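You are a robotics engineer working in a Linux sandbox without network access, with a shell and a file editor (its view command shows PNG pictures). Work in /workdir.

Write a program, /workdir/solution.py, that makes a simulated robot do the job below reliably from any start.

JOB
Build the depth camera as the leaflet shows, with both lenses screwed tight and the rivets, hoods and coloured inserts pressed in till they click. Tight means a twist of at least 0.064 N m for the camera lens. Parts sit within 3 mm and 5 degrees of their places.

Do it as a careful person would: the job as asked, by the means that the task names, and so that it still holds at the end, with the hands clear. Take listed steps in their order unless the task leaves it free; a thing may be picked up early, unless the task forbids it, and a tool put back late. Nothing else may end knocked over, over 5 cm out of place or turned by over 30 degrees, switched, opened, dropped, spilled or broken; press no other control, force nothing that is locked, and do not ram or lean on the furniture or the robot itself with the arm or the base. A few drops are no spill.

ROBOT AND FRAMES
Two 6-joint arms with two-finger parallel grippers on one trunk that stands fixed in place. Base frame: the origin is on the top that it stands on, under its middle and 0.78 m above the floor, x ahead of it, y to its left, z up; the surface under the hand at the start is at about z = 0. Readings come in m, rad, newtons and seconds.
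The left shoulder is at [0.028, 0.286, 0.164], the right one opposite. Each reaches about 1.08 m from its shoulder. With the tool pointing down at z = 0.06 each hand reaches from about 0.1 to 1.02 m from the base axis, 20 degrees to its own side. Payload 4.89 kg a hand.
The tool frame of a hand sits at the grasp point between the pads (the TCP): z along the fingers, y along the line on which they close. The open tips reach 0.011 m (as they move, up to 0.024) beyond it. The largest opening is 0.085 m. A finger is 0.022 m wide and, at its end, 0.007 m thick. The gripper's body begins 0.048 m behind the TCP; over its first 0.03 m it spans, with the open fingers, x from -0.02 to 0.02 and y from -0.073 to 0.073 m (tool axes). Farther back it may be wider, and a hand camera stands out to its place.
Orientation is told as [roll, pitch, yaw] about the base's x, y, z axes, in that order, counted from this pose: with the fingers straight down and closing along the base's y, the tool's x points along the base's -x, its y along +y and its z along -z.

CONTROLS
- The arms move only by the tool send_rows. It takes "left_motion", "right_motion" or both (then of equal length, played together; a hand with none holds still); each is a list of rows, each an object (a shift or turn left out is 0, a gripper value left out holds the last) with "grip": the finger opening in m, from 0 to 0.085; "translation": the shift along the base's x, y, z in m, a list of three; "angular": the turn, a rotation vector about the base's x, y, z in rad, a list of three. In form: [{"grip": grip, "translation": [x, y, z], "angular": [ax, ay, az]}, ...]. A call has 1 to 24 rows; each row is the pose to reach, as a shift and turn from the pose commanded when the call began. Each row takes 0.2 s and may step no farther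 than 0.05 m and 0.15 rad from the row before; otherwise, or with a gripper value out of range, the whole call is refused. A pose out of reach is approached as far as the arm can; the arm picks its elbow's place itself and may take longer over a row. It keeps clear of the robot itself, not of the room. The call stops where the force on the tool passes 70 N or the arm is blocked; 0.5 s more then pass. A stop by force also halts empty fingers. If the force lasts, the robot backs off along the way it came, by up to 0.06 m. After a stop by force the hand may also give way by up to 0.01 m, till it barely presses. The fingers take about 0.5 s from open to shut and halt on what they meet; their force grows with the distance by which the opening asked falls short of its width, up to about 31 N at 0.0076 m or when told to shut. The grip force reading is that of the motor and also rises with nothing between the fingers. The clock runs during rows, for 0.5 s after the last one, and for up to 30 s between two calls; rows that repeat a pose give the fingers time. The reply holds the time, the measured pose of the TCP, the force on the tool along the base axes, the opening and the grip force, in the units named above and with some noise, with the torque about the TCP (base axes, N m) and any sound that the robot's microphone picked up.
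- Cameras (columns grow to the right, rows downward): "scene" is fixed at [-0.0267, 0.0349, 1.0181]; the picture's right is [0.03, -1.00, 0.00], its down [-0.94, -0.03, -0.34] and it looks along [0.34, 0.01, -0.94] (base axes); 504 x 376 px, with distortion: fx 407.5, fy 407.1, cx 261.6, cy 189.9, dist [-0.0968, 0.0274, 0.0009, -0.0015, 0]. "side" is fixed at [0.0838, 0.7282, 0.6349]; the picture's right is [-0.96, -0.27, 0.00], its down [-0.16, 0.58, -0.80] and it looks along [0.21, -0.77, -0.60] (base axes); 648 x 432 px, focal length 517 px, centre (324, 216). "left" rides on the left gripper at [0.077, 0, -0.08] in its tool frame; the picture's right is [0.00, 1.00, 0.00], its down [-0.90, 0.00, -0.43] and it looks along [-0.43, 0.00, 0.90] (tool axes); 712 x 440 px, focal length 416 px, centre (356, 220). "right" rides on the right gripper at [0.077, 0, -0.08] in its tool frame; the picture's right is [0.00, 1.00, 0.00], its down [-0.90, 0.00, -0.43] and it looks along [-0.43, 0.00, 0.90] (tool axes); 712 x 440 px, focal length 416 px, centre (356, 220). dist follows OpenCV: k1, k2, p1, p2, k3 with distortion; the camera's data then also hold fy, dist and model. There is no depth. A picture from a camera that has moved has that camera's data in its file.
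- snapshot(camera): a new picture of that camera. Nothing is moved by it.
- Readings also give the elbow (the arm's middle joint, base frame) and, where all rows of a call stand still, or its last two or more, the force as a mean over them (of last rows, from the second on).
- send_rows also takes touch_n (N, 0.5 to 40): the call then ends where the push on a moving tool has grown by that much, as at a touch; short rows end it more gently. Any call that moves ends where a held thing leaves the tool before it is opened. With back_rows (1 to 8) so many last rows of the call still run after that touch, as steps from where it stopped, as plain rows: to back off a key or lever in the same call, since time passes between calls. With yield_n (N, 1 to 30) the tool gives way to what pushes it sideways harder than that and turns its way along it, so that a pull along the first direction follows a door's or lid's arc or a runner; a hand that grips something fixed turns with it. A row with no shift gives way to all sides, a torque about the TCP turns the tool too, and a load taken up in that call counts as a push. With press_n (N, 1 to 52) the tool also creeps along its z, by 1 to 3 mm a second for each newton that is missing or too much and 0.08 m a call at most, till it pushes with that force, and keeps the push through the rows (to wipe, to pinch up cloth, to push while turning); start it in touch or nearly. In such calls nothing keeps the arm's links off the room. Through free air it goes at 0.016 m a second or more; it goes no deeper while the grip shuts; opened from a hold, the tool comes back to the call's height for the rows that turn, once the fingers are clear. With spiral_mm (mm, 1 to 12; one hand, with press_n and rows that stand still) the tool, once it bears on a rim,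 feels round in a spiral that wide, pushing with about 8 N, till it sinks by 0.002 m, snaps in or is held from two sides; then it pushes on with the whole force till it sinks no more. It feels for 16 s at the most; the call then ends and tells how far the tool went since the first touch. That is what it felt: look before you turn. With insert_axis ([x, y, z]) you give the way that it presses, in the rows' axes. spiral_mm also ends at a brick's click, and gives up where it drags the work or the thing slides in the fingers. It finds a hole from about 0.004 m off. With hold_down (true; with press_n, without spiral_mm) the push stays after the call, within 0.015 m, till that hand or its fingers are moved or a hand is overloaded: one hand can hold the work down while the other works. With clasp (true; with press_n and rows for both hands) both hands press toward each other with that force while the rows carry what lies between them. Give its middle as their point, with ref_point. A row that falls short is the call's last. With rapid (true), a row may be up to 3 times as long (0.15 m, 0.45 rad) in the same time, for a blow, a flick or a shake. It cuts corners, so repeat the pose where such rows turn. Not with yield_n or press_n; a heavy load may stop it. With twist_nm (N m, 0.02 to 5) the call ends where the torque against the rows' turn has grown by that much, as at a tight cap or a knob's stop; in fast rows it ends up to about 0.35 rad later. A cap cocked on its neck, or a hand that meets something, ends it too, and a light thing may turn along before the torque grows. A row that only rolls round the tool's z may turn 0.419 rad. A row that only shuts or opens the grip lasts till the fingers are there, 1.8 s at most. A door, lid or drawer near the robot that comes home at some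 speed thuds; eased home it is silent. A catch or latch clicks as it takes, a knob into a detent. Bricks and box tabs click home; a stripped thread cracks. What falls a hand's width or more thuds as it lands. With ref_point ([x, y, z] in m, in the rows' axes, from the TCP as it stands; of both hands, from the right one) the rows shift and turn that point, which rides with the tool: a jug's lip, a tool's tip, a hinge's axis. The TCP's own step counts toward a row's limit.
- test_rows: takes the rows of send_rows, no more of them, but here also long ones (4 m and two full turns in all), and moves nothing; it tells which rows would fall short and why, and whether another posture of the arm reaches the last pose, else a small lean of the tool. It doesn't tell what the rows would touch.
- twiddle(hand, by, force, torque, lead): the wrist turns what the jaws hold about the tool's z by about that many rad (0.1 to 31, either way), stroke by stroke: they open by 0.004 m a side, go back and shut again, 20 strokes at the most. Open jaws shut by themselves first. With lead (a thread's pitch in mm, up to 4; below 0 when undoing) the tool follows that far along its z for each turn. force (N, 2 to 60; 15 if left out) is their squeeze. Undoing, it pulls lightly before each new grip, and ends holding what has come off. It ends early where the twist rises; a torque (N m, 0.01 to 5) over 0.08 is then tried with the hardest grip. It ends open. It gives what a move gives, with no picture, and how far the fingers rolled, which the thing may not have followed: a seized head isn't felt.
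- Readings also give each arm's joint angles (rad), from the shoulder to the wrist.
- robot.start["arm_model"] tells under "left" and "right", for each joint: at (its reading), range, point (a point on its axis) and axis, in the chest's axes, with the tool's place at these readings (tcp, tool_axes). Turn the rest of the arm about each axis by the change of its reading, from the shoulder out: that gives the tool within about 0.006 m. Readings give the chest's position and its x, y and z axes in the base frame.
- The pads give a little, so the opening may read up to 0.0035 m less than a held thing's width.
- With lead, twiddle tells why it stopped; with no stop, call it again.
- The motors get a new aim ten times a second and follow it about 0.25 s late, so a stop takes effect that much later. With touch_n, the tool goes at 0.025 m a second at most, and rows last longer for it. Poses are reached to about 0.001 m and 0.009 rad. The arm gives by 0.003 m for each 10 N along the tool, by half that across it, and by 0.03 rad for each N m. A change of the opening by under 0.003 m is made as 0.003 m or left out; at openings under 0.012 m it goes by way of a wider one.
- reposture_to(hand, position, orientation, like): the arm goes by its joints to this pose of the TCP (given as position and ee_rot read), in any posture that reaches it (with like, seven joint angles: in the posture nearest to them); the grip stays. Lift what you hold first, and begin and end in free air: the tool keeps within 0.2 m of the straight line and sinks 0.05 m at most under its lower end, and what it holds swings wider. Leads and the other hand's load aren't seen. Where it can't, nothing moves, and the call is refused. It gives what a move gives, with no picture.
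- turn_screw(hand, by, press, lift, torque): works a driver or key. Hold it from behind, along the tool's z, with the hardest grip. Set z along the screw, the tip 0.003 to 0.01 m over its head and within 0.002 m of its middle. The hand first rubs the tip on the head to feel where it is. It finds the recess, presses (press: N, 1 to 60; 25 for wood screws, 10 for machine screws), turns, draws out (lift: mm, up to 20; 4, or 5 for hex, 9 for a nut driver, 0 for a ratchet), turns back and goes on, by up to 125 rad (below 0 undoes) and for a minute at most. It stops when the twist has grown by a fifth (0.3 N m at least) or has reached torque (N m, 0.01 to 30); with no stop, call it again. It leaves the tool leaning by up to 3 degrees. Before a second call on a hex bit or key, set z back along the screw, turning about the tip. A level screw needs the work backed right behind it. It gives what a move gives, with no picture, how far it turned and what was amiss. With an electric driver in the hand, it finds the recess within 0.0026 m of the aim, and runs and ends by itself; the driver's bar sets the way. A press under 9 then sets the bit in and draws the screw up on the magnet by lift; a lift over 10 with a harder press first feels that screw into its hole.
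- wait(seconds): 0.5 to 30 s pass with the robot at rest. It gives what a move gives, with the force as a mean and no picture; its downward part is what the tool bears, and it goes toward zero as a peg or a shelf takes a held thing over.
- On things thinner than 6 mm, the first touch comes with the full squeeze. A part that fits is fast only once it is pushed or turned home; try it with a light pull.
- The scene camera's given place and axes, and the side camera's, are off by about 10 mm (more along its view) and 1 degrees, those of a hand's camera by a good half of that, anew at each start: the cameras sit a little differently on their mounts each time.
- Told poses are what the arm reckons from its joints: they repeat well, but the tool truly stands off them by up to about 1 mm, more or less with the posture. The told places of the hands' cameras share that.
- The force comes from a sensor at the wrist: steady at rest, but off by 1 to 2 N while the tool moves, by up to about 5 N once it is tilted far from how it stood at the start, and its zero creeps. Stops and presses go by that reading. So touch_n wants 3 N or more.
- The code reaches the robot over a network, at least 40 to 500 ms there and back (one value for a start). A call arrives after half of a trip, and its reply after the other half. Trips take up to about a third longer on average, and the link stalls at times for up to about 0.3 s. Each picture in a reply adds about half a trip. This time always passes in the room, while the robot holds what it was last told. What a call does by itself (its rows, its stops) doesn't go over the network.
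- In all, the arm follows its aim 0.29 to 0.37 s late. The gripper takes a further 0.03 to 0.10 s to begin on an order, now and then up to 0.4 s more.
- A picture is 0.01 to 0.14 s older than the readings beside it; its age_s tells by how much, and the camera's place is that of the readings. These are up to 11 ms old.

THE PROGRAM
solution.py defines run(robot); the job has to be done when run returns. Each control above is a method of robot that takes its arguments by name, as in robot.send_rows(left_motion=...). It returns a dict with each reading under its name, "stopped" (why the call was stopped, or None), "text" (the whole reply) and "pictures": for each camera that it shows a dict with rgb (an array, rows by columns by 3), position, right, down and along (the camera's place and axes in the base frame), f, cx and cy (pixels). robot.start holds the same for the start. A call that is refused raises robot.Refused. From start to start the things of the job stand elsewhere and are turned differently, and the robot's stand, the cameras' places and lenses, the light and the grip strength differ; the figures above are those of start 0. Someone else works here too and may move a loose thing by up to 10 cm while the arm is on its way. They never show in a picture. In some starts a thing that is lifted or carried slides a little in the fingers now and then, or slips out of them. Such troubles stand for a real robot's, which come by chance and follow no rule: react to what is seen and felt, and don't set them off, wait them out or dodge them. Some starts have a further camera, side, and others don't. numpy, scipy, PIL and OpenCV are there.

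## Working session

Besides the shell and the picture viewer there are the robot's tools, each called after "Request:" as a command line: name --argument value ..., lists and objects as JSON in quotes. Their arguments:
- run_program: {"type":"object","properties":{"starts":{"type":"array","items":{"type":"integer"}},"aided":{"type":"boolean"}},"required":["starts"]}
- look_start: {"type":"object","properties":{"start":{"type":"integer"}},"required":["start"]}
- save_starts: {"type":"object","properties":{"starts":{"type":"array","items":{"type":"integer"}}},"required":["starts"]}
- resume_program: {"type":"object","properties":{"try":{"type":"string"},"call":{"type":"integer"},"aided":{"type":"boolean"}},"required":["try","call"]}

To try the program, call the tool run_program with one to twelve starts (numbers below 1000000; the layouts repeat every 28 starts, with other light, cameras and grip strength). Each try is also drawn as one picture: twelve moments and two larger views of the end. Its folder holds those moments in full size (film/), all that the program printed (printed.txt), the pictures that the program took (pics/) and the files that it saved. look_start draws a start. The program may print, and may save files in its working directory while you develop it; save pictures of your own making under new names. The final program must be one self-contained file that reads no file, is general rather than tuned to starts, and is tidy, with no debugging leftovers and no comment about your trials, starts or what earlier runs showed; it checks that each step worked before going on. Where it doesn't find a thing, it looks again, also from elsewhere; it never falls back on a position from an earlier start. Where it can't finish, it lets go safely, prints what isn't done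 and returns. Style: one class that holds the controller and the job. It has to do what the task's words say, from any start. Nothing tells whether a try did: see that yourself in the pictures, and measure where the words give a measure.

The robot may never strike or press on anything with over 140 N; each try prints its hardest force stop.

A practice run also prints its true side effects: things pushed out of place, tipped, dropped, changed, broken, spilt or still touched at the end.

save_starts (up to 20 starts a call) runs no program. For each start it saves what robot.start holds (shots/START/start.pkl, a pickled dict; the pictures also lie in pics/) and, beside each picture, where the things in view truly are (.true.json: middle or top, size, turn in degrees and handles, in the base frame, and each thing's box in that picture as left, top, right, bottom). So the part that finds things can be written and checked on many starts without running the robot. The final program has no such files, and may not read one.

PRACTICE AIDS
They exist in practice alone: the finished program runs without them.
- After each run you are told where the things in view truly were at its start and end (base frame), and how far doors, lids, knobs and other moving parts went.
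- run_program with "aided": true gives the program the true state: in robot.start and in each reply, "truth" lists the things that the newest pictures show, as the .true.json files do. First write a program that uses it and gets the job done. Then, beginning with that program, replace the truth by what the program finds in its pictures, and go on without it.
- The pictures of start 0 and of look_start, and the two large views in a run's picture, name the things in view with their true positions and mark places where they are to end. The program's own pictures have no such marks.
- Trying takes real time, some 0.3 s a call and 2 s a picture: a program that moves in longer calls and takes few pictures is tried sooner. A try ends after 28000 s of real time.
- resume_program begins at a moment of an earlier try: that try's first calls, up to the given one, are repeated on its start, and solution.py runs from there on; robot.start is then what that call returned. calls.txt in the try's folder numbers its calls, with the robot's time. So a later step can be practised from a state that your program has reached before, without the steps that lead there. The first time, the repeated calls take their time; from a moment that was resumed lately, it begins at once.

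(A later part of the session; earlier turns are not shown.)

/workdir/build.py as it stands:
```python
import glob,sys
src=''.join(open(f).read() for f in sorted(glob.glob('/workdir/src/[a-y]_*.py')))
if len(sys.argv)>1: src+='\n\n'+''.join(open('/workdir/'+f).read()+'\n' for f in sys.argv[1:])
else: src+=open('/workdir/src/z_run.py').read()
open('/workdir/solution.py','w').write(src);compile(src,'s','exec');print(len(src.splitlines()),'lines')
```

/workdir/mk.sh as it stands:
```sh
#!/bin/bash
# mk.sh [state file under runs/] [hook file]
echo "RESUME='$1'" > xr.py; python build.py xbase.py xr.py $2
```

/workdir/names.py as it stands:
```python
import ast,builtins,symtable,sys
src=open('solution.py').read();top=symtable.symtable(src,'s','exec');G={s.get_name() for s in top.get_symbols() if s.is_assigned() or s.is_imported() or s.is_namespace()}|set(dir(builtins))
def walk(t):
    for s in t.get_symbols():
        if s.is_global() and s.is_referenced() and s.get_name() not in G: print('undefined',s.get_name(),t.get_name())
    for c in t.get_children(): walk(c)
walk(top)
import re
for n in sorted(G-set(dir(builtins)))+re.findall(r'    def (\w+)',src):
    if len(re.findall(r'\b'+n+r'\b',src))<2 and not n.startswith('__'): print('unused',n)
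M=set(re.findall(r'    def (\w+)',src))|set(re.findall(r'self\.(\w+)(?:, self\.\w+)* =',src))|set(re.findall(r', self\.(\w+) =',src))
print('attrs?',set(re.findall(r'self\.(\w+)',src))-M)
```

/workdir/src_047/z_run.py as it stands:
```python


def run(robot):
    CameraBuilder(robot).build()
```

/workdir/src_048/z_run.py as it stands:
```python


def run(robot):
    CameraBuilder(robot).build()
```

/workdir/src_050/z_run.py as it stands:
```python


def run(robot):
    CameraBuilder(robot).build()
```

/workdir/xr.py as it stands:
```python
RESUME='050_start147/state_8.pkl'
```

Request:
resume_program --try "050_start147" --call 483 --aided true

```text
start 147: the program ran to its end; ended at 839 s after 112 calls; force stops 0; side effects: none; picture: runs/055_start147/film.png
truly, at the start (base frame, m): camera back middle [0.252, 0.052, 0.027], turned 77.0 degrees; circuit board middle [0.432, 0.202, 0.018], turned -90.0 degrees; image sensor middle [0.269, 0.309, 0.015], turned 103.0 degrees; image sensor middle [0.333, 0.1, 0.015], turned -50.0 degrees; dot projector middle [0.336, 0.027, 0.015], turned -37.0 degrees; heat sink middle [0.298, 0.265, 0.015], turned -175.0 degrees; camera cover middle [0.432, -0.043, 0.023], turned -90.0 degrees; push rivet middle [0.34, 0.185, 0.019], turned 132.0 degrees; camera lens middle [0.204, 0.231, 0.015], turned -176.0 degrees; lens hood middle [0.309, 0.215, 0.023], turned 83.0 degrees; push rivet middle [0.179, -0.071, 0.008], turned 135.0 degrees; camera lens middle [0.227, -0.203, 0.021], turned -78.0 degrees; lens hood middle [0.343, -0.235, 0.023], turned -64.0 degrees; projector window middle [0.373, 0.403, 0.014], turned 148.0 degrees; status lens middle [0.464, -0.176, 0.012], turned 80.0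 degrees; camera leaflet middle [0.575, 0.275, 0.133], turned -90.0 degrees
truly, at the end (base frame, m): camera back middle [0.252, 0.057, 0.027], turned 90.0 degrees; image sensor middle [0.251, 0.004, 0.039], turned 0.0 degrees; image sensor middle [0.253, 0.108, 0.039], turned 0.0 degrees; camera cover middle [0.252, 0.056, 0.041], turned 90.0 degrees; push rivet middle [0.252, 0.143, 0.053], turned 10.0 degrees; camera lens middle [0.204, 0.231, 0.015], turned -176.0 degrees; lens hood middle [0.309, 0.215, 0.023], turned 83.0 degrees; push rivet middle [0.252, -0.029, 0.053], turned -13.0 degrees; camera lens middle [0.227, -0.203, 0.021], turned -78.0 degrees; lens hood middle [0.343, -0.235, 0.023], turned -64.0 degrees; projector window middle [0.373, 0.403, 0.014], turned 148.0 degrees; status lens middle [0.464, -0.176, 0.012], turned 80.0 degrees
The depth camera is built.
cpu 6 MB 149
```

```bash
cd /workdir && grep -c vetoed runs/055_start147/log.txt; grep -v vetoed runs/055_start147/log.txt | cut -c1-170 | head -60
```

```text
7
483 684 == checkpoint 8
495 701   inspect l push rivet flat share 0.73 moved [-0.1  0.   0.6] err[-0.1  0.   0.4] tilt 180/180
502 704   take move l cost 3.6 lean 0.90 open 16/30
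508 713      cmd l {} [183.7 429.   34.9] F [2.4 1.  1.8] Mz 0.16 out of reach 
513 721      cmd l {'touch_n': 4} [285.2 285.3  34.5] F [1.9 1.4 3.4] Mz 0.2  15  ;  
515 725   set down push rivet [271.6 285.5  30.3] z[0.0, -0.0, -1.0] yaw0.0
525 735   inspect l push rivet flat share 0.78 moved [-0.3 -0.1  0.7] err[ 0.3  0.4 -0.2] tilt 180/180
527 738   take hand over l cost -0.3 lean 0.55 open 5/19
533 748   hand over
566 797    host cover 3 shares [0.76, 0.87] moved [ 0.7  0.3 -0.9] err[ 0.4  0.5 -1. ] tilt 0/0
566 797    hold [0. 0. 0.] dip 0.0 after err[-0.2  0.7 -1. ] tilt 0/0
573 809      cmd r {'touch_n': 4} [252.5 142.6  80.6] F [1.3 0.  0.8] Mz 0.05  14  ;  
573 809    release at [ 0.1 -0.2  0.8] F [1.3 0.  0.8]
585 820    host cover 3 shares [0.76, 0.85] moved [0.1 0.1 0.2] err[ 0.5  0.6 -0.8] tilt 0/0
585 820    confirm share 0.84 [0.3 0.  0.8] err[ 0.4  0.6 -1.7] tilt 0/0
591 829      cmd r {'touch_n': 3} [252.7 142.5  90.9] F [0.5 0.  1.3] Mz 0.03  6  ;  
592 831      cmd r {'press_n': 18} [252.5 142.8  89.6] F [-1.  -3.5 17.1] Mz 0.02  snap
```

```bash
cd /workdir && rm -rf src_055 && cp -r src src_055 && ./mk.sh && python names.py
```

```text
2205 lines
undefined hook run
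unused persistent_id
unused persistent_load
attrs? set()
```

Request:
run_program --starts '[150,151,152,153,154,155,156,157]' --aided true

```text
start 150: the program ran to its end; ended at 1548 s after 1146 calls; force stops 0; side effects: none; picture: runs/056_start150/film.png
truly, at the start (base frame, m): camera back middle [0.238, 0.058, 0.027], turned 61.0 degrees; circuit board middle [0.432, 0.102, 0.018], turned -90.0 degrees; image sensor middle [0.204, 0.236, 0.013], turned 75.0 degrees; image sensor middle [0.264, 0.311, 0.015], turned 105.0 degrees; dot projector middle [0.226, -0.132, 0.015], turned -159.0 degrees; heat sink middle [0.363, 0.109, 0.015], turned -154.0 degrees; camera cover middle [0.405, -0.135, 0.023], turned 178.0 degrees; push rivet middle [0.356, -0.049, 0.019], turned -82.0 degrees; camera lens middle [0.465, -0.274, 0.021], turned 106.0 degrees; lens hood middle [0.346, 0.043, 0.023], turned -97.0 degrees; push rivet middle [0.334, -0.071, 0.019], turned 178.0 degrees; camera lens middle [0.37, -0.285, 0.021], turned -13.0 degrees; lens hood middle [0.347, -0.358, 0.021], turned 39.0 degrees; projector window middle [0.3, 0.246, 0.014], turned 5.0 degrees; status lens middle [0.303, -0.29, 0.012], turned 48.0 degrees; letter r middle [0.641, -0.304, 0.072], turned -101.0 degrees
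truly, at the end (base frame, m): camera back middle [0.249, 0.079, 0.027], turned -91.0 degrees; circuit board middle [0.249, 0.08, 0.031], turned -91.0 degrees; image sensor middle [0.248, 0.028, 0.039], turned 179.0 degrees; image sensor middle [0.25, 0.132, 0.039], turned -1.0 degrees; dot projector middle [0.249, 0.096, 0.039], turned 110.0 degrees; heat sink middle [0.249, 0.064, 0.039], turned -91.0 degrees; camera cover middle [0.249, 0.079, 0.041], turned -91.0 degrees; push rivet middle [0.248, -0.007, 0.053], turned 64.0 degrees; camera lens middle [0.25, 0.131, 0.065], turned -153.0 degrees; lens hood middle [0.25, 0.131, 0.07], turned -8.0 degrees; push rivet middle [0.25, 0.165, 0.053], turned 167.0 degrees; camera lens middle [0.249, 0.027, 0.065], turned 81.0 degrees; lens hood middle [0.249, 0.027, 0.07], turned 125.0 degrees; projector window middle [0.25, 0.095, 0.057], turned 93.0 degrees; status lens middle [0.249, 0.063, 0.057], turned -6.0 degrees
Setback: the circuit board does not go in
Setback: the image sensor does not go in
The depth camera is built.
cpu 105 MB 501

start 151: the program ran to its end; ended at 1735 s after 1174 calls; force stops 0; side effects: none; picture: runs/056_start151/film.png
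truly, at the start (base frame, m): camera back middle [0.1, 0.143, 0.025], turned 89.0 degrees; circuit board middle [0.328, 0.135, 0.018], turned -90.0 degrees; image sensor middle [0.261, 0.066, 0.015], turned -177.0 degrees; image sensor middle [0.169, 0.327, 0.015], turned 25.0 degrees; dot projector middle [0.236, -0.085, 0.015], turned 138.0 degrees; heat sink middle [0.269, 0.356, 0.012], turned 156.0 degrees; camera cover middle [0.326, -0.11, 0.023], turned -90.0 degrees; push rivet middle [0.192, -0.255, 0.014], turned 113.0 degrees; camera lens middle [0.16, -0.129, 0.021], turned -168.0 degrees; lens hood middle [0.203, 0.252, 0.023], turned -172.0 degrees; push rivet middle [0.216, -0.137, 0.014], turned -172.0 degrees; camera lens middle [0.378, -0.2, 0.015], turned 2.0 degrees; lens hood middle [0.336, -0.306, 0.023], turned 116.0 degrees; projector window middle [0.282, 0.304, 0.014], turned -70.0 degrees; status lens middle [0.125, -0.291, 0.012], turned 50.0 degrees; camera leaflet middle [0.475, 0.225, 0.133], turned -90.0 degrees
truly, at the end (base frame, m): camera back middle [0.168, 0.082, 0.027], turned 90.0 degrees; circuit board middle [0.168, 0.081, 0.031], turned 89.0 degrees; image sensor middle [0.168, 0.133, 0.039], turned -91.0 degrees; image sensor middle [0.168, 0.03, 0.039], turned 0.0 degrees; dot projector middle [0.168, 0.065, 0.039], turned -133.0 degrees; heat sink middle [0.168, 0.097, 0.039], turned -91.0 degrees; camera cover middle [0.168, 0.082, 0.041], turned 90.0 degrees; push rivet middle [0.169, 0.168, 0.053], turned 23.0 degrees; camera lens middle [0.169, 0.134, 0.065], turned -70.0 degrees; lens hood middle [0.169, 0.134, 0.07], turned 112.0 degrees; push rivet middle [0.167, -0.004, 0.053], turned 47.0 degrees;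 camera lens middle [0.168, 0.03, 0.065], turned 98.0 degrees; lens hood middle [0.168, 0.03, 0.07], turned -155.0 degrees; projector window middle [0.168, 0.066, 0.057], turned -161.0 degrees; status lens middle [0.168, 0.098, 0.057], turned 20.0 degrees
Setback: the heat sink cannot be reached where it lies
Setback: the heat sink is not where it was
Setback: the heat sink is not in the fingers
Setback: the push rivet does not go in
The depth camera is built.
cpu 190 MB 516

start 152: the program ran to its end; ended at 1673 s after 1141 calls; force stops 0; side effects: none; picture: runs/056_start152/film.png
truly, at the start (base frame, m): camera back middle [0.263, -0.145, 0.027], turned -87.0 degrees; circuit board middle [0.406, -0.017, 0.018], turned -87.0 degrees; image sensor middle [0.248, -0.315, 0.015], turned 69.0 degrees; image sensor middle [0.298, 0.135, 0.015], turned 92.0 degrees; dot projector middle [0.271, -0.009, 0.015], turned -97.0 degrees; heat sink middle [0.331, -0.038, 0.015], turned -125.0 degrees; camera cover middle [0.349, -0.184, 0.023], turned -87.0 degrees; push rivet middle [0.454, -0.455, 0.019], turned 13.0 degrees; camera lens middle [0.207, -0.382, 0.021], turned -174.0 degrees; lens hood middle [0.237, 0.143, 0.023], turned -24.0 degrees; push rivet middle [0.386, -0.475, 0.008], turned -104.0 degrees; camera lens middle [0.446, -0.309, 0.021], turned 15.0 degrees; lens hood middle [0.433, -0.225, 0.023], turned 87.0 degrees; projector window middle [0.349, 0.221, 0.008], turned 43.0 degrees; status lens middle [0.284, -0.397, 0.012], turned 25.0 degrees; camera leaflet middle [0.575, 0.075, 0.133], turned -90.0 degrees
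truly, at the end (base frame, m): camera back middle [0.245, -0.162, 0.027], turned 93.0 degrees; circuit board middle [0.246, -0.163, 0.031], turned 93.0 degrees; image sensor middle [0.243, -0.11, 0.039], turned -87.0 degrees; image sensor middle [0.248, -0.215, 0.039], turned 3.0 degrees; dot projector middle [0.247, -0.179, 0.039], turned 176.0 degrees; heat sink middle [0.245, -0.147, 0.039], turned 93.0 degrees; camera cover middle [0.245, -0.162, 0.041], turned 93.0 degrees; push rivet middle [0.241, -0.076, 0.053], turned 34.0 degrees; camera lens middle [0.247, -0.213, 0.065], turned -102.0 degrees; lens hood middle [0.242, -0.11, 0.07], turned -112.0 degrees; push rivet middle [0.249, -0.248, 0.053], turned 22.0 degrees; camera lens middle [0.242, -0.11, 0.065], turned -60.0 degrees; lens hood middle [0.247, -0.213, 0.07], turned 0.0 degrees; projector window middle [0.245, -0.177, 0.057], turned -49.0 degrees; status lens middle [0.244, -0.146, 0.057], turned -167.0 degrees
Setback: the dot projector is not where it was
The depth camera is built.
cpu 127 MB 478

start 153: the program ran to its end; ended at 1620 s after 1082 calls; force stops 0; side effects: none; picture: runs/056_start153/film.png
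truly, at the start (base frame, m): camera back middle [0.269, -0.032, 0.027], turned -87.0 degrees; circuit board middle [0.382, 0.152, 0.018], turned -90.0 degrees; image sensor middle [0.229, 0.226, 0.015], turned -166.0 degrees; image sensor middle [0.33, 0.174, 0.015], turned 4.0 degrees; dot projector middle [0.297, 0.104, 0.015], turned 61.0 degrees; heat sink middle [0.178, 0.366, 0.014], turned 25.0 degrees; camera cover middle [0.382, -0.093, 0.023], turned -90.0 degrees; push rivet middle [0.126, -0.089, 0.008], turned 128.0 degrees; camera lens middle [0.233, -0.33, 0.014], turned -1.0 degrees; lens hood middle [0.365, 0.277, 0.023], turned 87.0 degrees; push rivet middle [0.188, -0.324, 0.008], turned 151.0 degrees; camera lens middle [0.192, 0.068, 0.021], turned 145.0 degrees; lens hood middle [0.403, -0.274, 0.023], turned 19.0 degrees; projector window middle [0.172, 0.224, 0.014], turned 175.0 degrees; status lens middle [0.293, -0.273, 0.012], turned -154.0 degrees; camera leaflet middle [0.525, 0.225, 0.133], turned -90.0 degrees
truly, at the end (base frame, m): camera back middle [0.283, -0.043, 0.027], turned -90.0 degrees; circuit board middle [0.283, -0.044, 0.031], turned -90.0 degrees; image sensor middle [0.283, 0.008, 0.039], turned -90.0 degrees; image sensor middle [0.283, -0.096, 0.039], turned 90.0 degrees; dot projector middle [0.283, -0.028, 0.039], turned 152.0 degrees; heat sink middle [0.283, -0.059, 0.039], turned -90.0 degrees; camera cover middle [0.283, -0.043, 0.041], turned -90.0 degrees; push rivet middle [0.283, 0.043, 0.053], turned 47.0 degrees; camera lens middle [0.283, -0.095, 0.065], turned -10.0 degrees; lens hood middle [0.283, -0.095, 0.07], turned 177.0 degrees; push rivet middle [0.283, -0.129, 0.053], turned 167.0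 degrees; camera lens middle [0.284, 0.009, 0.065], turned 59.0 degrees; lens hood middle [0.284, 0.009, 0.07], turned -71.0 degrees; projector window middle [0.283, -0.027, 0.057], turned 85.0 degrees; status lens middle [0.283, -0.059, 0.057], turned -138.0 degrees
The depth camera is built.
cpu 118 MB 506

start 154: the program ran to its end; ended at 1485 s after 1074 calls; force stops 0; side effects: none; picture: runs/056_start154/film.png
truly, at the start (base frame, m): camera back middle [0.219, 0.031, 0.026], turned 60.0 degrees; circuit board middle [0.432, 0.152, 0.018], turned -90.0 degrees; image sensor middle [0.342, 0.056, 0.015], turned -83.0 degrees; image sensor middle [0.227, 0.303, 0.015], turned -147.0 degrees; dot projector middle [0.328, 0.353, 0.015], turned 114.0 degrees; heat sink middle [0.329, 0.234, 0.015], turned 14.0 degrees; camera cover middle [0.417, -0.108, 0.023], turned 73.0 degrees; push rivet middle [0.431, -0.259, 0.014], turned -106.0 degrees; camera lens middle [0.328, 0.01, 0.021], turned -16.0 degrees; lens hood middle [0.255, 0.221, 0.023], turned -121.0 degrees; push rivet middle [0.311, -0.145, 0.014], turned 174.0 degrees; camera lens middle [0.228, -0.257, 0.021], turned -12.0 degrees; lens hood middle [0.312, -0.221, 0.023], turned -94.0 degrees; projector window middle [0.356, 0.131, 0.014], turned 120.0 degrees; status lens middle [0.283, -0.306, 0.006], turned 14.0 degrees; letter r middle [0.641, -0.254, 0.072], turned -101.0 degrees
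truly, at the end (base frame, m): camera back middle [0.253, 0.035, 0.027], turned 90.0 degrees; circuit board middle [0.253, 0.035, 0.031], turned 90.0 degrees; image sensor middle [0.253, -0.017, 0.039], turned 89.0 degrees; image sensor middle [0.254, 0.087, 0.039], turned 179.0 degrees; dot projector middle [0.253, 0.018, 0.039], turned -156.0 degrees; heat sink middle [0.253, 0.051, 0.039], turned 89.0 degrees; camera cover middle [0.253, 0.035, 0.041], turned 90.0 degrees; push rivet middle [0.253, 0.121, 0.053], turned 27.0 degrees; camera lens middle [0.253, 0.087, 0.065], turned 79.0 degrees; lens hood middle [0.253, 0.087, 0.07], turned -31.0 degrees; push rivet middle [0.252, -0.051, 0.053], turned -17.0 degrees; camera lens middle [0.252, -0.017, 0.065], turned 84.0 degrees; lens hood middle [0.252, -0.017, 0.07], turned -4.0 degrees; projector window middle [0.253, 0.019, 0.057], turned -151.0 degrees; status lens middle [0.253, 0.051, 0.057], turned 40.0 degrees
The depth camera is built.
cpu 123 MB 478

start 155: the program ran to its end; ended at 1686 s after 1082 calls; force stops 0; side effects: none; picture: runs/056_start155/film.png
truly, at the start (base frame, m): camera back middle [0.192, -0.083, 0.026], turned -172.0 degrees; circuit board middle [0.382, 0.002, 0.018], turned -90.0 degrees; image sensor middle [0.331, -0.084, 0.015], turned 58.0 degrees; image sensor middle [0.243, 0.138, 0.015], turned 163.0 degrees; dot projector middle [0.215, -0.219, 0.015], turned -85.0 degrees; heat sink middle [0.341, 0.156, 0.015], turned -26.0 degrees; camera cover middle [0.382, -0.243, 0.023], turned -90.0 degrees; push rivet middle [0.187, -0.359, 0.019], turned -29.0 degrees; camera lens middle [0.264, -0.24, 0.021], turned 21.0 degrees; lens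 hood middle [0.314, 0.015, 0.023], turned 1.0 degrees; push rivet middle [0.327, -0.286, 0.019], turned -7.0 degrees; camera lens middle [0.204, -0.283, 0.021], turned 44.0 degrees; lens hood middle [0.287, -0.162, 0.023], turned 113.0 degrees; projector window middle [0.219, 0.045, 0.014], turned -37.0 degrees; status lens middle [0.245, -0.405, 0.012], turned -12.0 degrees; camera leaflet middle [0.525, 0.075, 0.133], turned -90.0 degrees
truly, at the end (base frame, m): camera back middle [0.204, -0.086, 0.027], turned -90.0 degrees; circuit board middle [0.204, -0.086, 0.031], turned -90.0 degrees; image sensor middle [0.204, -0.138, 0.039], turned 180.0 degrees; image sensor middle [0.204, -0.034, 0.039], turned -90.0 degrees; dot projector middle [0.204, -0.07, 0.039], turned 6.0 degrees; heat sink middle [0.204, -0.102, 0.039], turned 90.0 degrees; camera cover middle [0.204, -0.086, 0.041], turned -90.0 degrees; push rivet middle [0.204, 0.0, 0.053], turned 29.0 degrees; camera lens middle [0.204, -0.034, 0.065], turned -62.0 degrees; lens hood middle [0.204, -0.034, 0.07], turned -90.0 degrees; push rivet middle [0.204, -0.172, 0.053], turned -172.0 degrees; camera lens middle [0.204, -0.138, 0.065], turned 93.0 degrees; lens hood middle [0.204, -0.138, 0.07], turned -158.0 degrees; projector window middle [0.204, -0.07, 0.057], turned 173.0 degrees; status lens middle [0.204, -0.102, 0.057], turned 12.0 degrees
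The depth camera is built.
cpu 94 MB 478

start 156: the program ran to its end; ended at 1504 s after 1068 calls; force stops 0; side effects: none; picture: runs/056_start156/film.png
truly, at the start (base frame, m): camera back middle [0.232, 0.032, 0.027], turned -90.0 degrees; circuit board middle [0.382, 0.152, 0.018], turned -90.0 degrees; image sensor middle [0.223, 0.309, 0.015], turned 50.0 degrees; image sensor middle [0.263, 0.37, 0.013], turned -14.0 degrees; dot projector middle [0.164, 0.024, 0.015], turned 159.0 degrees; heat sink middle [0.308, 0.267, 0.015], turned 122.0 degrees; camera cover middle [0.424, -0.121, 0.023], turned 102.0 degrees; push rivet middle [0.187, -0.318, 0.008], turned 1.0 degrees; camera lens middle [0.285, -0.108, 0.021], turned -24.0 degrees; lens hood middle [0.155, 0.094, 0.022], turned 133.0 degrees; push rivet middle [0.275, -0.249, 0.019], turned 7.0 degrees; camera lens middle [0.21, -0.095, 0.021], turned 92.0 degrees; lens hood middle [0.313, -0.292, 0.023], turned -77.0 degrees; projector window middle [0.315, 0.115, 0.014], turned -2.0 degrees; status lens middle [0.308, -0.188, 0.012], turned 58.0 degrees; letter r middle [0.591, -0.254, 0.072], turned -101.0 degrees
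truly, at the end (base frame, m): camera back middle [0.245, 0.11, 0.027], turned 90.0 degrees; circuit board middle [0.245, 0.11, 0.031], turned 89.0 degrees; image sensor middle [0.244, 0.058, 0.039], turned 0.0 degrees; image sensor middle [0.245, 0.163, 0.039], turned 0.0 degrees; dot projector middle [0.245, 0.094, 0.039], turned -81.0 degrees; heat sink middle [0.245, 0.127, 0.039], turned -91.0 degrees; camera cover middle [0.245, 0.111, 0.041], turned 90.0 degrees; push rivet middle [0.245, 0.024, 0.053], turned 164.0 degrees; camera lens middle [0.245, 0.059, 0.065], turned -107.0 degrees; lens hood middle [0.246, 0.163, 0.07], turned 45.0 degrees; push rivet middle [0.245, 0.196, 0.053], turned -11.0 degrees; camera lens middle [0.246, 0.163, 0.065], turned 10.0 degrees; lens hood middle [0.245, 0.059, 0.07], turned 12.0 degrees; projector window middle [0.245, 0.095, 0.057], turned 87.0 degrees; status lens middle [0.245, 0.127, 0.057], turned -10.0 degrees
The depth camera is built.
cpu 109 MB 507

start 157: the program ran to its end; ended at 1680 s after 1110 calls; force stops 0; side effects: none; picture: runs/056_start157/film.png
truly, at the start (base frame, m): camera back middle [0.219, -0.053, 0.026], turned -62.0 degrees; circuit board middle [0.432, 0.102, 0.018], turned -90.0 degrees; image sensor middle [0.269, 0.247, 0.015], turned -77.0 degrees; image sensor middle [0.336, 0.195, 0.015], turned 161.0 degrees; dot projector middle [0.415, 0.335, 0.009], turned -6.0 degrees; heat sink middle [0.202, 0.269, 0.011], turned -172.0 degrees; camera cover middle [0.444, -0.164, 0.023], turned 90.0 degrees; push rivet middle [0.309, -0.342, 0.014], turned -64.0 degrees; camera lens middle [0.371, -0.128, 0.021], turned -163.0 degrees; lens hood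 middle [0.34, 0.245, 0.023], turned -159.0 degrees; push rivet middle [0.349, -0.077, 0.014], turned -42.0 degrees; camera lens middle [0.361, -0.248, 0.021], turned -114.0 degrees; lens hood middle [0.213, -0.214, 0.023], turned 21.0 degrees; projector window middle [0.382, 0.11, 0.014], turned 19.0 degrees; status lens middle [0.306, -0.217, 0.012], turned 110.0 degrees; letter r middle [0.641, -0.304, 0.072], turned -101.0 degrees
truly, at the end (base frame, m): camera back middle [0.262, -0.054, 0.027], turned 90.0 degrees; circuit board middle [0.262, -0.055, 0.031], turned 90.0 degrees; image sensor middle [0.262, -0.107, 0.039], turned -1.0 degrees; image sensor middle [0.262, -0.003, 0.039], turned 180.0 degrees; dot projector middle [0.263, -0.071, 0.039], turned 147.0 degrees; heat sink middle [0.262, -0.039, 0.039], turned -90.0 degrees; camera cover middle [0.262, -0.055, 0.041], turned 90.0 degrees; push rivet middle [0.262, -0.14, 0.053], turned 21.0 degrees; camera lens middle [0.262, -0.107, 0.065], turned 113.0 degrees; lens hood middle [0.262, -0.003, 0.07], turned -70.0 degrees; push rivet middle [0.262, 0.032, 0.053], turned 11.0 degrees; camera lens middle [0.262, -0.003, 0.065], turned 152.0 degrees; lens hood middle [0.262, -0.107, 0.07], turned 112.0 degrees; projector window middle [0.262, -0.071, 0.057], turned 109.0 degrees; status lens middle [0.262, -0.039, 0.057], turned 27.0 degrees
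The depth camera is built.
cpu 100 MB 479
```

```bash
cd /workdir && python build.py && python names.py; awk 'length>120' src/*.py; sed -n 1,30p solution.py; grep -n "#" solution.py | grep -v "^[0-9]*:# ----" | cut -c1-170; grep -n "print(\|open(\|truth\|pickle\|import " solution.py
```

```text
2086 lines
attrs? set()
"""Builds the depth camera of the leaflet with two arms and their hand cameras.

Poses are 4 x 4 matrices in the base frame. Every part has its origin in the middle of its
underside and its z axis upward, as it sits in the finished camera.
"""
import itertools
import re

import cv2
import numpy as np
from scipy.spatial.transform import Rotation

MM = 0.001
UP = np.array([0.0, 0.0, 1.0])
HANDS = ("left", "right")


class Record:
    """A plain bundle of named values."""

    def __init__(self, **fields):
        vars(self).update(fields)


# ---------------------------------------------------------------- poses and solids

def pose(shift=(0, 0, 0), turn=(0, 0, 0)):
    """The pose with this origin, turned by this rotation vector."""
    out = np.eye(4)
    out[:3, :3] = cv2.Rodrigues(np.array(turn, float))[0]
175:SHOULDER = np.array([0.06, -0.42, 0.164])       # of the right arm; the left one is its mirror image
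184:GIVE = np.array([0.15, 0.15, 0.3]) * MM         # for each newton on a tool that points down
317:FREE = (0.02, 0.02, 0.02, 0.3, 0.3, 0.3)             # slack of a fit: shifts in m, turns in rad
321:IN_PADS = (0.0003, 0.0005, 0.004, 0.01, 0.1, 0.01)   # in the tool's axes: as a part can slide between the fingers
323:WOOD = np.array([0.1, 0.0, -0.17])                   # the mat's tint under neutral light
324:HUES = {"red": (-25, 18, 0.18), "orange": (18, 61, 0.26), "yellow": (65, 105, 0.42),     # from, to, least depth
559:# symmetry: in how many turns about its z axis a part looks the same (0: it is round).
560:# tips: how high above its origin the fingertips stay when they put it in.
561:# split: below this height one hand holds it when it is handed to the other.
562:# entry: how far above its seat it first meets the assembly.
572:SOCKET = box(26.8, 34.8, 2.6, 8, 16)        # of the heat sink; a board that lies flat is gripped by it
601:# The leaflet's steps: each part with its seat (x and z, in mm) in the axes of the camera back.
613:SIDE_ROOM = 0.72              # to either side of the robot
614:TABLE_ROOM = (0.58, 0.29)     # to either side of the mat's middle, and beyond it
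615:MAT_AREA = (0.41, 0.21)        # half the length and width of the area on and around the mat
616:TURN_STEP = 0.1               # rad in a row while a lens is screwed in
617:TIGHT = 0.1                   # N m: the 0.064 asked for, with room for friction and the sensor's noise
1023:        self.aim = {hand: self.tool(hand) for hand in HANDS}        # the pose last commanded
1024:        self.mount = {hand: CAMERA_MOUNT for hand in HANDS}         # the camera's pose in the tool's axes
1025:        self.cast = {hand: np.zeros(3) for hand in HANDS}           # the camera's colour cast
1027:        self.misses = []                                            # the grasps tried in the present step
1028:        self.vetoed = []                                            # and those that the arm would not get to
1035:        self.rack = None                                            # the circuit board's pose on its risers
1036:        self.floors = joined([])                                    # fixed things on which parts may lie
1039:        self.doubtful = joined([])                                  # places where a find came to nothing
1042:    # ------------------------------------------------------------ state
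1128:    # ------------------------------------------------------------ moves
1294:    # ------------------------------------------------------------ looking
1539:    # ------------------------------------------------------------ choosing grips and places
1632:        best = self.to_move(part, hands) if part.misfits > 1 else None      # put down afresh, it comes to rest level
1692:    # ------------------------------------------------------------ handling
1832:    # ------------------------------------------------------------ the steps
1849:            self.misses.append(draft)       # till it has come off
1852:            self.grip(draft.hand, draft.opening)        # the robot judges its reach by the fingers as they stand
1905:        if gap() > min(allowed, entry - 0.0032):        # so near the height of the rim, it may be standing on it
2032:            seat.hand = other(seat.hand)        # takes over where the first did not finish
2067:            except (Setback, ValueError) as setback:        # ValueError: a calculation had nothing to go on
6:import itertools
7:import re
9:import cv2
10:import numpy as np
11:from scipy.spatial.transform import Rotation
2068:                print("Setback:", setback)
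2082:        print("Not done: " + ", ".join(left) if left else "The depth camera is built.")
```

Request:
run_program --starts '[200,201,202,203,204,205,206,207]'

```text
start 200: the program ran to its end; ended at 1588 s after 1095 calls; force stops 0; side effects: none; picture: runs/057_start200/film.png
truly, at the start (base frame, m): camera back middle [0.282, -0.018, 0.027], turned -90.0 degrees; circuit board middle [0.432, 0.102, 0.018], turned -90.0 degrees; image sensor middle [0.24, 0.119, 0.015], turned -84.0 degrees; image sensor middle [0.375, 0.015, 0.015], turned -38.0 degrees; dot projector middle [0.336, -0.08, 0.015], turned -91.0 degrees; heat sink middle [0.321, 0.13, 0.015], turned 134.0 degrees; camera cover middle [0.435, -0.259, 0.023], turned 120.0 degrees; push rivet middle [0.39, -0.071, 0.019], turned 39.0 degrees; camera lens middle [0.216, -0.217, 0.021], turned -117.0 degrees; lens hood middle [0.322, 0.258, 0.023], turned -155.0 degrees; push rivet middle [0.236, -0.055, 0.019], turned 59.0 degrees; camera lens middle [0.32, -0.347, 0.021], turned 142.0 degrees; lens hood middle [0.297, -0.156, 0.023], turned 129.0 degrees; projector window middle [0.364, 0.326, 0.009], turned -178.0 degrees; status lens middle [0.324, -0.224, 0.012], turned 65.0 degrees; camera leaflet middle [0.575, 0.175, 0.133], turned -90.0 degrees
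truly, at the end (base frame, m): camera back middle [0.283, -0.017, 0.027], turned -90.0 degrees; circuit board middle [0.284, -0.017, 0.031], turned -90.0 degrees; image sensor middle [0.284, 0.034, 0.039], turned 0.0 degrees; image sensor middle [0.283, -0.069, 0.039], turned 90.0 degrees; dot projector middle [0.284, -0.001, 0.039], turned -1.0 degrees; heat sink middle [0.284, -0.033, 0.039], turned -90.0 degrees; camera cover middle [0.283, -0.018, 0.041], turned -90.0 degrees; push rivet middle [0.283, 0.069, 0.053], turned 140.0 degrees; camera lens middle [0.284, 0.034, 0.065], turned 151.0 degrees; lens hood middle [0.283, -0.07, 0.07], turned -60.0 degrees; push rivet middle [0.283, -0.103, 0.053], turned 120.0 degrees; camera lens middle [0.283, -0.07, 0.065], turned 55.0 degrees; lens hood middle [0.284, 0.034, 0.07], turned -7.0 degrees; projector window middle [0.283, -0.002, 0.057], turned -154.0 degrees; status lens middle [0.283, -0.034, 0.057], turned 40.0 degrees
The depth camera is built.

start 201: the program ran to its end; ended at 1567 s after 1099 calls; force stops 0; side effects: none; picture: runs/057_start201/film.png
truly, at the start (base frame, m): camera back middle [0.215, 0.197, 0.026], turned 0.0 degrees; circuit board middle [0.382, 0.202, 0.018], turned -90.0 degrees; image sensor middle [0.31, 0.26, 0.015], turned -52.0 degrees; image sensor middle [0.156, 0.279, 0.013], turned -155.0 degrees; dot projector middle [0.263, 0.072, 0.015], turned -161.0 degrees; heat sink middle [0.322, 0.337, 0.015], turned -174.0 degrees; camera cover middle [0.36, -0.179, 0.023], turned 95.0 degrees; push rivet middle [0.113, -0.024, 0.008], turned 5.0 degrees; camera lens middle [0.171, -0.111, 0.021], turned 158.0 degrees; lens hood middle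 [0.211, 0.372, 0.023], turned 140.0 degrees; push rivet middle [0.11, 0.016, 0.008], turned 1.0 degrees; camera lens middle [0.223, -0.079, 0.021], turned 79.0 degrees; lens hood middle [0.265, 0.123, 0.023], turned -116.0 degrees; projector window middle [0.314, 0.077, 0.014], turned 164.0 degrees; status lens middle [0.25, 0.004, 0.012], turned -89.0 degrees; letter m middle [0.511, 0.012, 0.03], turned -98.0 degrees
truly, at the end (base frame, m): camera back middle [0.203, 0.147, 0.027], turned -90.0 degrees; circuit board middle [0.203, 0.147, 0.031], turned -90.0 degrees; image sensor middle [0.203, 0.199, 0.039], turned -179.0 degrees; image sensor middle [0.203, 0.095, 0.039], turned -180.0 degrees; dot projector middle [0.203, 0.163, 0.039], turned 110.0 degrees; heat sink middle [0.203, 0.131, 0.039], turned 90.0 degrees; camera cover middle [0.203, 0.147, 0.041], turned -90.0 degrees; push rivet middle [0.203, 0.061, 0.053], turned -158.0 degrees; camera lens middle [0.203, 0.199, 0.065], turned 74.0 degrees; lens hood middle [0.203, 0.199, 0.07], turned 19.0 degrees; push rivet middle [0.203, 0.233, 0.053], turned -8.0 degrees; camera lens middle [0.203, 0.095, 0.065], turned 173.0 degrees; lens hood middle [0.203, 0.095, 0.07], turned -26.0 degrees; projector window middle [0.203, 0.163, 0.057], turned -106.0 degrees; status lens middle [0.203, 0.131, 0.057], turned -44.0 degrees
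The depth camera is built.

start 202: the program ran to its end; ended at 1482 s after 1082 calls; force stops 0; side effects: none; picture: runs/057_start202/film.png
truly, at the start (base frame, m): camera back middle [0.22, 0.023, 0.026], turned 178.0 degrees; circuit board middle [0.382, 0.052, 0.018], turned -90.0 degrees; image sensor middle [0.193, 0.253, 0.015], turned -45.0 degrees; image sensor middle [0.282, 0.215, 0.015], turned -164.0 degrees; dot projector middle [0.215, -0.187, 0.015], turned -1.0 degrees; heat sink middle [0.295, 0.27, 0.012], turned -5.0 degrees; camera cover middle [0.382, -0.193, 0.023], turned -90.0 degrees; push rivet middle [0.178, -0.326, 0.019], turned -113.0 degrees; camera lens middle [0.395, -0.355, 0.021], turned 9.0 degrees; lens hood middle [0.208, -0.049, 0.023], turned -109.0 degrees; push rivet middle [0.341, -0.086, 0.019], turned 8.0 degrees; camera lens middle [0.168, -0.165, 0.021], turned 113.0 degrees; lens hood middle [0.314, -0.289, 0.023], turned -113.0 degrees; projector window middle [0.186, 0.211, 0.014], turned 24.0 degrees; status lens middle [0.236, -0.266, 0.012], turned 17.0 degrees; letter w middle [0.609, -0.484, 0.072], turned -101.0 degrees
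truly, at the end (base frame, m): camera back middle [0.29, 0.061, 0.027], turned -89.0 degrees; circuit board middle [0.29, 0.061, 0.031], turned -89.0 degrees; image sensor middle [0.29, 0.112, 0.039], turned -89.0 degrees; image sensor middle [0.29, 0.009, 0.039], turned -89.0 degrees; dot projector middle [0.29, 0.077, 0.039], turned -90.0 degrees; heat sink middle [0.29, 0.045, 0.039], turned -89.0 degrees; camera cover middle [0.29, 0.061, 0.041], turned -89.0 degrees; push rivet middle [0.291, -0.025, 0.053], turned 113.0 degrees; camera lens middle [0.291, 0.009, 0.065], turned -74.0 degrees; lens hood middle [0.29, 0.113, 0.07], turned 162.0 degrees; push rivet middle [0.289, 0.147, 0.053], turned 158.0 degrees; camera lens middle [0.29, 0.113, 0.065], turned 32.0 degrees; lens hood middle [0.291, 0.009, 0.07], turned -22.0 degrees; projector window middle [0.29, 0.077, 0.057], turned -66.0 degrees; status lens middle [0.291, 0.045, 0.057], turned -168.0 degrees
The depth camera is built.

start 203: the program ran to its end; ended at 1429 s after 1039 calls; force stops 0; side effects: none; picture: runs/057_start203/film.png
truly, at the start (base frame, m): camera back middle [0.252, 0.052, 0.027], turned 77.0 degrees; circuit board middle [0.432, 0.202, 0.018], turned -90.0 degrees; image sensor middle [0.269, 0.309, 0.015], turned 103.0 degrees; image sensor middle [0.333, 0.1, 0.015], turned -50.0 degrees; dot projector middle [0.336, 0.027, 0.015], turned -38.0 degrees; heat sink middle [0.298, 0.265, 0.015], turned -175.0 degrees; camera cover middle [0.432, -0.043, 0.023], turned -90.0 degrees; push rivet middle [0.34, 0.185, 0.019], turned 132.0 degrees; camera lens middle [0.204, 0.231, 0.015], turned -176.0 degrees; lens hood middle [0.309, 0.215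, 0.023], turned 83.0 degrees; push rivet middle [0.179, -0.071, 0.008], turned 135.0 degrees; camera lens middle [0.227, -0.203, 0.021], turned -78.0 degrees; lens hood middle [0.343, -0.235, 0.023], turned -64.0 degrees; projector window middle [0.373, 0.403, 0.014], turned 148.0 degrees; status lens middle [0.464, -0.176, 0.012], turned 79.0 degrees; letter a middle [0.64, -0.264, 0.072], turned -11.0 degrees
truly, at the end (base frame, m): camera back middle [0.254, 0.057, 0.027], turned 90.0 degrees; circuit board middle [0.254, 0.057, 0.031], turned 90.0 degrees; image sensor middle [0.254, 0.109, 0.039], turned 0.0 degrees; image sensor middle [0.254, 0.005, 0.039], turned -180.0 degrees; dot projector middle [0.254, 0.041, 0.039], turned -127.0 degrees; heat sink middle [0.254, 0.073, 0.039], turned 90.0 degrees; camera cover middle [0.254, 0.057, 0.041], turned 90.0 degrees; push rivet middle [0.254, 0.143, 0.053], turned 2.0 degrees; camera lens middle [0.253, 0.005, 0.065], turned 102.0 degrees; lens hood middle [0.254, 0.109, 0.07], turned 174.0 degrees; push rivet middle [0.253, -0.029, 0.053], turned -115.0 degrees; camera lens middle [0.254, 0.109, 0.065], turned 15.0 degrees; lens hood middle [0.253, 0.005, 0.07], turned -154.0 degrees; projector window middle [0.253, 0.041, 0.057], turned -122.0 degrees; status lens middle [0.254, 0.073, 0.057], turned -154.0 degrees
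The depth camera is built.

start 204: the program ran to its end; ended at 1580 s after 1138 calls; force stops 0; side effects: none; picture: runs/057_start204/film.png
truly, at the start (base frame, m): camera back middle [0.156, -0.091, 0.025], turned 24.0 degrees; circuit board middle [0.382, 0.052, 0.018], turned -90.0 degrees; image sensor middle [0.169, 0.234, 0.015], turned -99.0 degrees; image sensor middle [0.324, -0.106, 0.015], turned -161.0 degrees; dot projector middle [0.243, 0.056, 0.015], turned -156.0 degrees; heat sink middle [0.289, 0.092, 0.015], turned -74.0 degrees; camera cover middle [0.382, -0.193, 0.023], turned -90.0 degrees; push rivet middle [0.373, -0.065, 0.019], turned 162.0 degrees; camera lens middle [0.32, -0.279, 0.021], turned 112.0 degrees; lens hood middle [0.194, 0.144, 0.023], turned 39.0 degrees; push rivet middle [0.219, -0.395, 0.019], turned -37.0 degrees; camera lens middle [0.209, -0.229, 0.021], turned 155.0 degrees; lens hood middle [0.377, -0.379, 0.023], turned -169.0 degrees; projector window middle [0.401, 0.222, 0.014], turned 58.0 degrees; status lens middle [0.25, -0.346, 0.012], turned 68.0 degrees; camera leaflet middle [0.525, 0.125, 0.133], turned -90.0 degrees
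truly, at the end (base frame, m): camera back middle [0.223, -0.085, 0.027], turned -90.0 degrees; circuit board middle [0.224, -0.085, 0.031], turned -90.0 degrees; image sensor middle [0.224, -0.137, 0.039], turned 90.0 degrees; dot projector middle [0.224, -0.068, 0.039], turned 113.0 degrees; heat sink middle [0.224, -0.101, 0.039], turned 90.0 degrees; camera cover middle [0.223, -0.085, 0.041], turned -90.0 degrees; push rivet middle [0.224, 0.001, 0.053], turned 14.0 degrees; camera lens middle [0.223, -0.137, 0.065], turned 30.0 degrees; lens hood middle [0.223, -0.137, 0.07], turned -54.0 degrees; push rivet middle [0.223, -0.171, 0.053], turned 53.0 degrees; camera lens middle [0.223, -0.033, 0.065], turned -112.0 degrees; lens hood middle [0.223, -0.033, 0.07], turned 100.0 degrees; projector window middle [0.223, -0.069, 0.057], turned -27.0 degrees; status lens middle [0.223, -0.101, 0.057], turned 15.0 degrees
Setback: the push rivet is not where it was
The depth camera is built.

start 205: the program ran to its end; ended at 1515 s after 1124 calls; force stops 0; side effects: none; picture: runs/057_start205/film.png
truly, at the start (base frame, m): camera back middle [0.223, -0.046, 0.026], turned -172.0 degrees; circuit board middle [0.382, 0.152, 0.018], turned -90.0 degrees; image sensor middle [0.223, 0.182, 0.015], turned 61.0 degrees; image sensor middle [0.145, 0.116, 0.009], turned -170.0 degrees; dot projector middle [0.303, 0.023, 0.015], turned 70.0 degrees; heat sink middle [0.317, 0.195, 0.015], turned -70.0 degrees; camera cover middle [0.382, -0.093, 0.023], turned -90.0 degrees; push rivet middle [0.306, 0.13, 0.019], turned 60.0 degrees; camera lens middle [0.309, -0.15, 0.021], turned 47.0 degrees; lens hood middle [0.173, 0.328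, 0.023], turned 19.0 degrees; push rivet middle [0.236, -0.126, 0.019], turned 119.0 degrees; camera lens middle [0.447, -0.238, 0.014], turned -91.0 degrees; lens hood middle [0.298, -0.266, 0.023], turned -136.0 degrees; projector window middle [0.22, 0.342, 0.014], turned 71.0 degrees; letter r middle [0.591, -0.254, 0.072], turned -101.0 degrees; camera leaflet middle [0.525, 0.225, 0.133], turned -90.0 degrees
truly, at the end (base frame, m): camera back middle [0.222, 0.027, 0.027], turned -90.0 degrees; circuit board middle [0.222, 0.027, 0.031], turned -90.0 degrees; image sensor middle [0.222, -0.026, 0.039], turned 180.0 degrees; image sensor middle [0.223, 0.078, 0.039], turned -90.0 degrees; dot projector middle [0.223, 0.042, 0.039], turned 166.0 degrees; heat sink middle [0.223, 0.01, 0.039], turned 89.0 degrees; camera cover middle [0.222, 0.027, 0.041], turned -90.0 degrees; push rivet middle [0.222, 0.113, 0.053], turned 118.0 degrees; camera lens middle [0.223, 0.079, 0.065], turned -44.0 degrees; lens hood middle [0.222, -0.025, 0.07], turned 168.0 degrees; push rivet middle [0.222, -0.059, 0.053], turned 16.0 degrees; camera lens middle [0.222, -0.025, 0.065], turned -144.0 degrees; lens hood middle [0.223, 0.079, 0.07], turned -47.0 degrees; projector window middle [0.222, 0.043, 0.057], turned 146.0 degrees; status lens middle [0.222, 0.011, 0.057], turned 170.0 degrees
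Setback: the push rivet is not in the fingers
The depth camera is built.

start 206: the program ran to its end; ended at 1718 s after 1129 calls; force stops 0; side effects: none; picture: runs/057_start206/film.png
truly, at the start (base frame, m): camera back middle [0.238, 0.058, 0.027], turned 61.0 degrees; circuit board middle [0.432, 0.102, 0.018], turned -90.0 degrees; image sensor middle [0.204, 0.236, 0.013], turned 75.0 degrees; image sensor middle [0.264, 0.311, 0.015], turned 105.0 degrees; dot projector middle [0.226, -0.132, 0.015], turned -159.0 degrees; heat sink middle [0.363, 0.109, 0.015], turned -154.0 degrees; camera cover middle [0.405, -0.135, 0.023], turned 178.0 degrees; push rivet middle [0.356, -0.049, 0.019], turned -82.0 degrees; camera lens middle [0.465, -0.274, 0.021], turned 106.0 degrees; lens hood middle [0.346, 0.043, 0.023], turned -97.0 degrees; push rivet middle [0.334, -0.071, 0.019], turned 178.0 degrees; camera lens middle [0.37, -0.285, 0.021], turned -13.0 degrees; lens hood middle [0.347, -0.358, 0.021], turned 39.0 degrees; projector window middle [0.3, 0.246, 0.014], turned 5.0 degrees; status lens middle [0.303, -0.29, 0.012], turned 48.0 degrees; camera leaflet middle [0.575, 0.175, 0.133], turned -90.0 degrees
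truly, at the end (base frame, m): camera back middle [0.252, 0.076, 0.027], turned 89.0 degrees; circuit board middle [0.252, 0.075, 0.031], turned 89.0 degrees; image sensor middle [0.253, 0.127, 0.039], turned 179.0 degrees; image sensor middle [0.251, 0.023, 0.039], turned -1.0 degrees; dot projector middle [0.252, 0.059, 0.039], turned -70.0 degrees; heat sink middle [0.253, 0.091, 0.039], turned -91.0 degrees; camera cover middle [0.252, 0.076, 0.041], turned 89.0 degrees; push rivet middle [0.251, -0.01, 0.053], turned -100.0 degrees; camera lens middle [0.252, 0.128, 0.065], turned -168.0 degrees; lens hood middle [0.251, 0.024, 0.07], turned -8.0 degrees; push rivet middle [0.253, 0.162, 0.053], turned 2.0 degrees; camera lens middle [0.251, 0.024, 0.065], turned 82.0 degrees; lens hood middle [0.252, 0.128, 0.07], turned 126.0 degrees; projector window middle [0.252, 0.06, 0.057], turned 95.0 degrees; status lens middle [0.252, 0.092, 0.057], turned -9.0 degrees
Setback: the circuit board is not in the fingers
The depth camera is built.

start 207: the program ran to its end; ended at 1649 s after 1147 calls; force stops 0; side effects: none; picture: runs/057_start207/film.png
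truly, at the start (base frame, m): camera back middle [0.1, 0.143, 0.025], turned 89.0 degrees; circuit board middle [0.328, 0.135, 0.018], turned -90.0 degrees; image sensor middle [0.261, 0.066, 0.015], turned -177.0 degrees; image sensor middle [0.169, 0.327, 0.015], turned 25.0 degrees; dot projector middle [0.236, -0.085, 0.015], turned 138.0 degrees; heat sink middle [0.269, 0.356, 0.012], turned 156.0 degrees; camera cover middle [0.326, -0.11, 0.023], turned -90.0 degrees; push rivet middle [0.192, -0.255, 0.014], turned 113.0 degrees; camera lens middle [0.16, -0.129, 0.021], turned -168.0 degrees; lens hood middle [0.203, 0.252, 0.023], turned -172.0 degrees; push rivet middle [0.216, -0.137, 0.014], turned -172.0 degrees; camera lens middle [0.378, -0.2, 0.015], turned 2.0 degrees; lens hood middle [0.336, -0.306, 0.023], turned 116.0 degrees; projector window middle [0.282, 0.304, 0.014], turned -70.0 degrees; status lens middle [0.125, -0.291, 0.012], turned 50.0 degrees; camera leaflet middle [0.475, 0.225, 0.133], turned -90.0 degrees
truly, at the end (base frame, m): camera back middle [0.169, 0.088, 0.027], turned -91.0 degrees; circuit board middle [0.169, 0.088, 0.031], turned -91.0 degrees; image sensor middle [0.168, 0.035, 0.039], turned -91.0 degrees; dot projector middle [0.169, 0.104, 0.039], turned 47.0 degrees; heat sink middle [0.169, 0.071, 0.039], turned -91.0 degrees; camera cover middle [0.169, 0.088, 0.041], turned -91.0 degrees; push rivet middle [0.17, 0.174, 0.053], turned 140.0 degrees; camera lens middle [0.168, 0.036, 0.065], turned -72.0 degrees; lens hood middle [0.168, 0.036, 0.07], turned 113.0 degrees; push rivet middle [0.168, 0.002, 0.053], turned -174.0 degrees; camera lens middle [0.169, 0.14, 0.065], turned 95.0 degrees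; lens hood middle [0.169, 0.14, 0.07], turned -155.0 degrees; projector window middle [0.169, 0.104, 0.057], turned -174.0 degrees; status lens middle [0.168, 0.072, 0.057], turned -8.0 degrees
Setback: the heat sink is not in the fingers
The depth camera is built.
```

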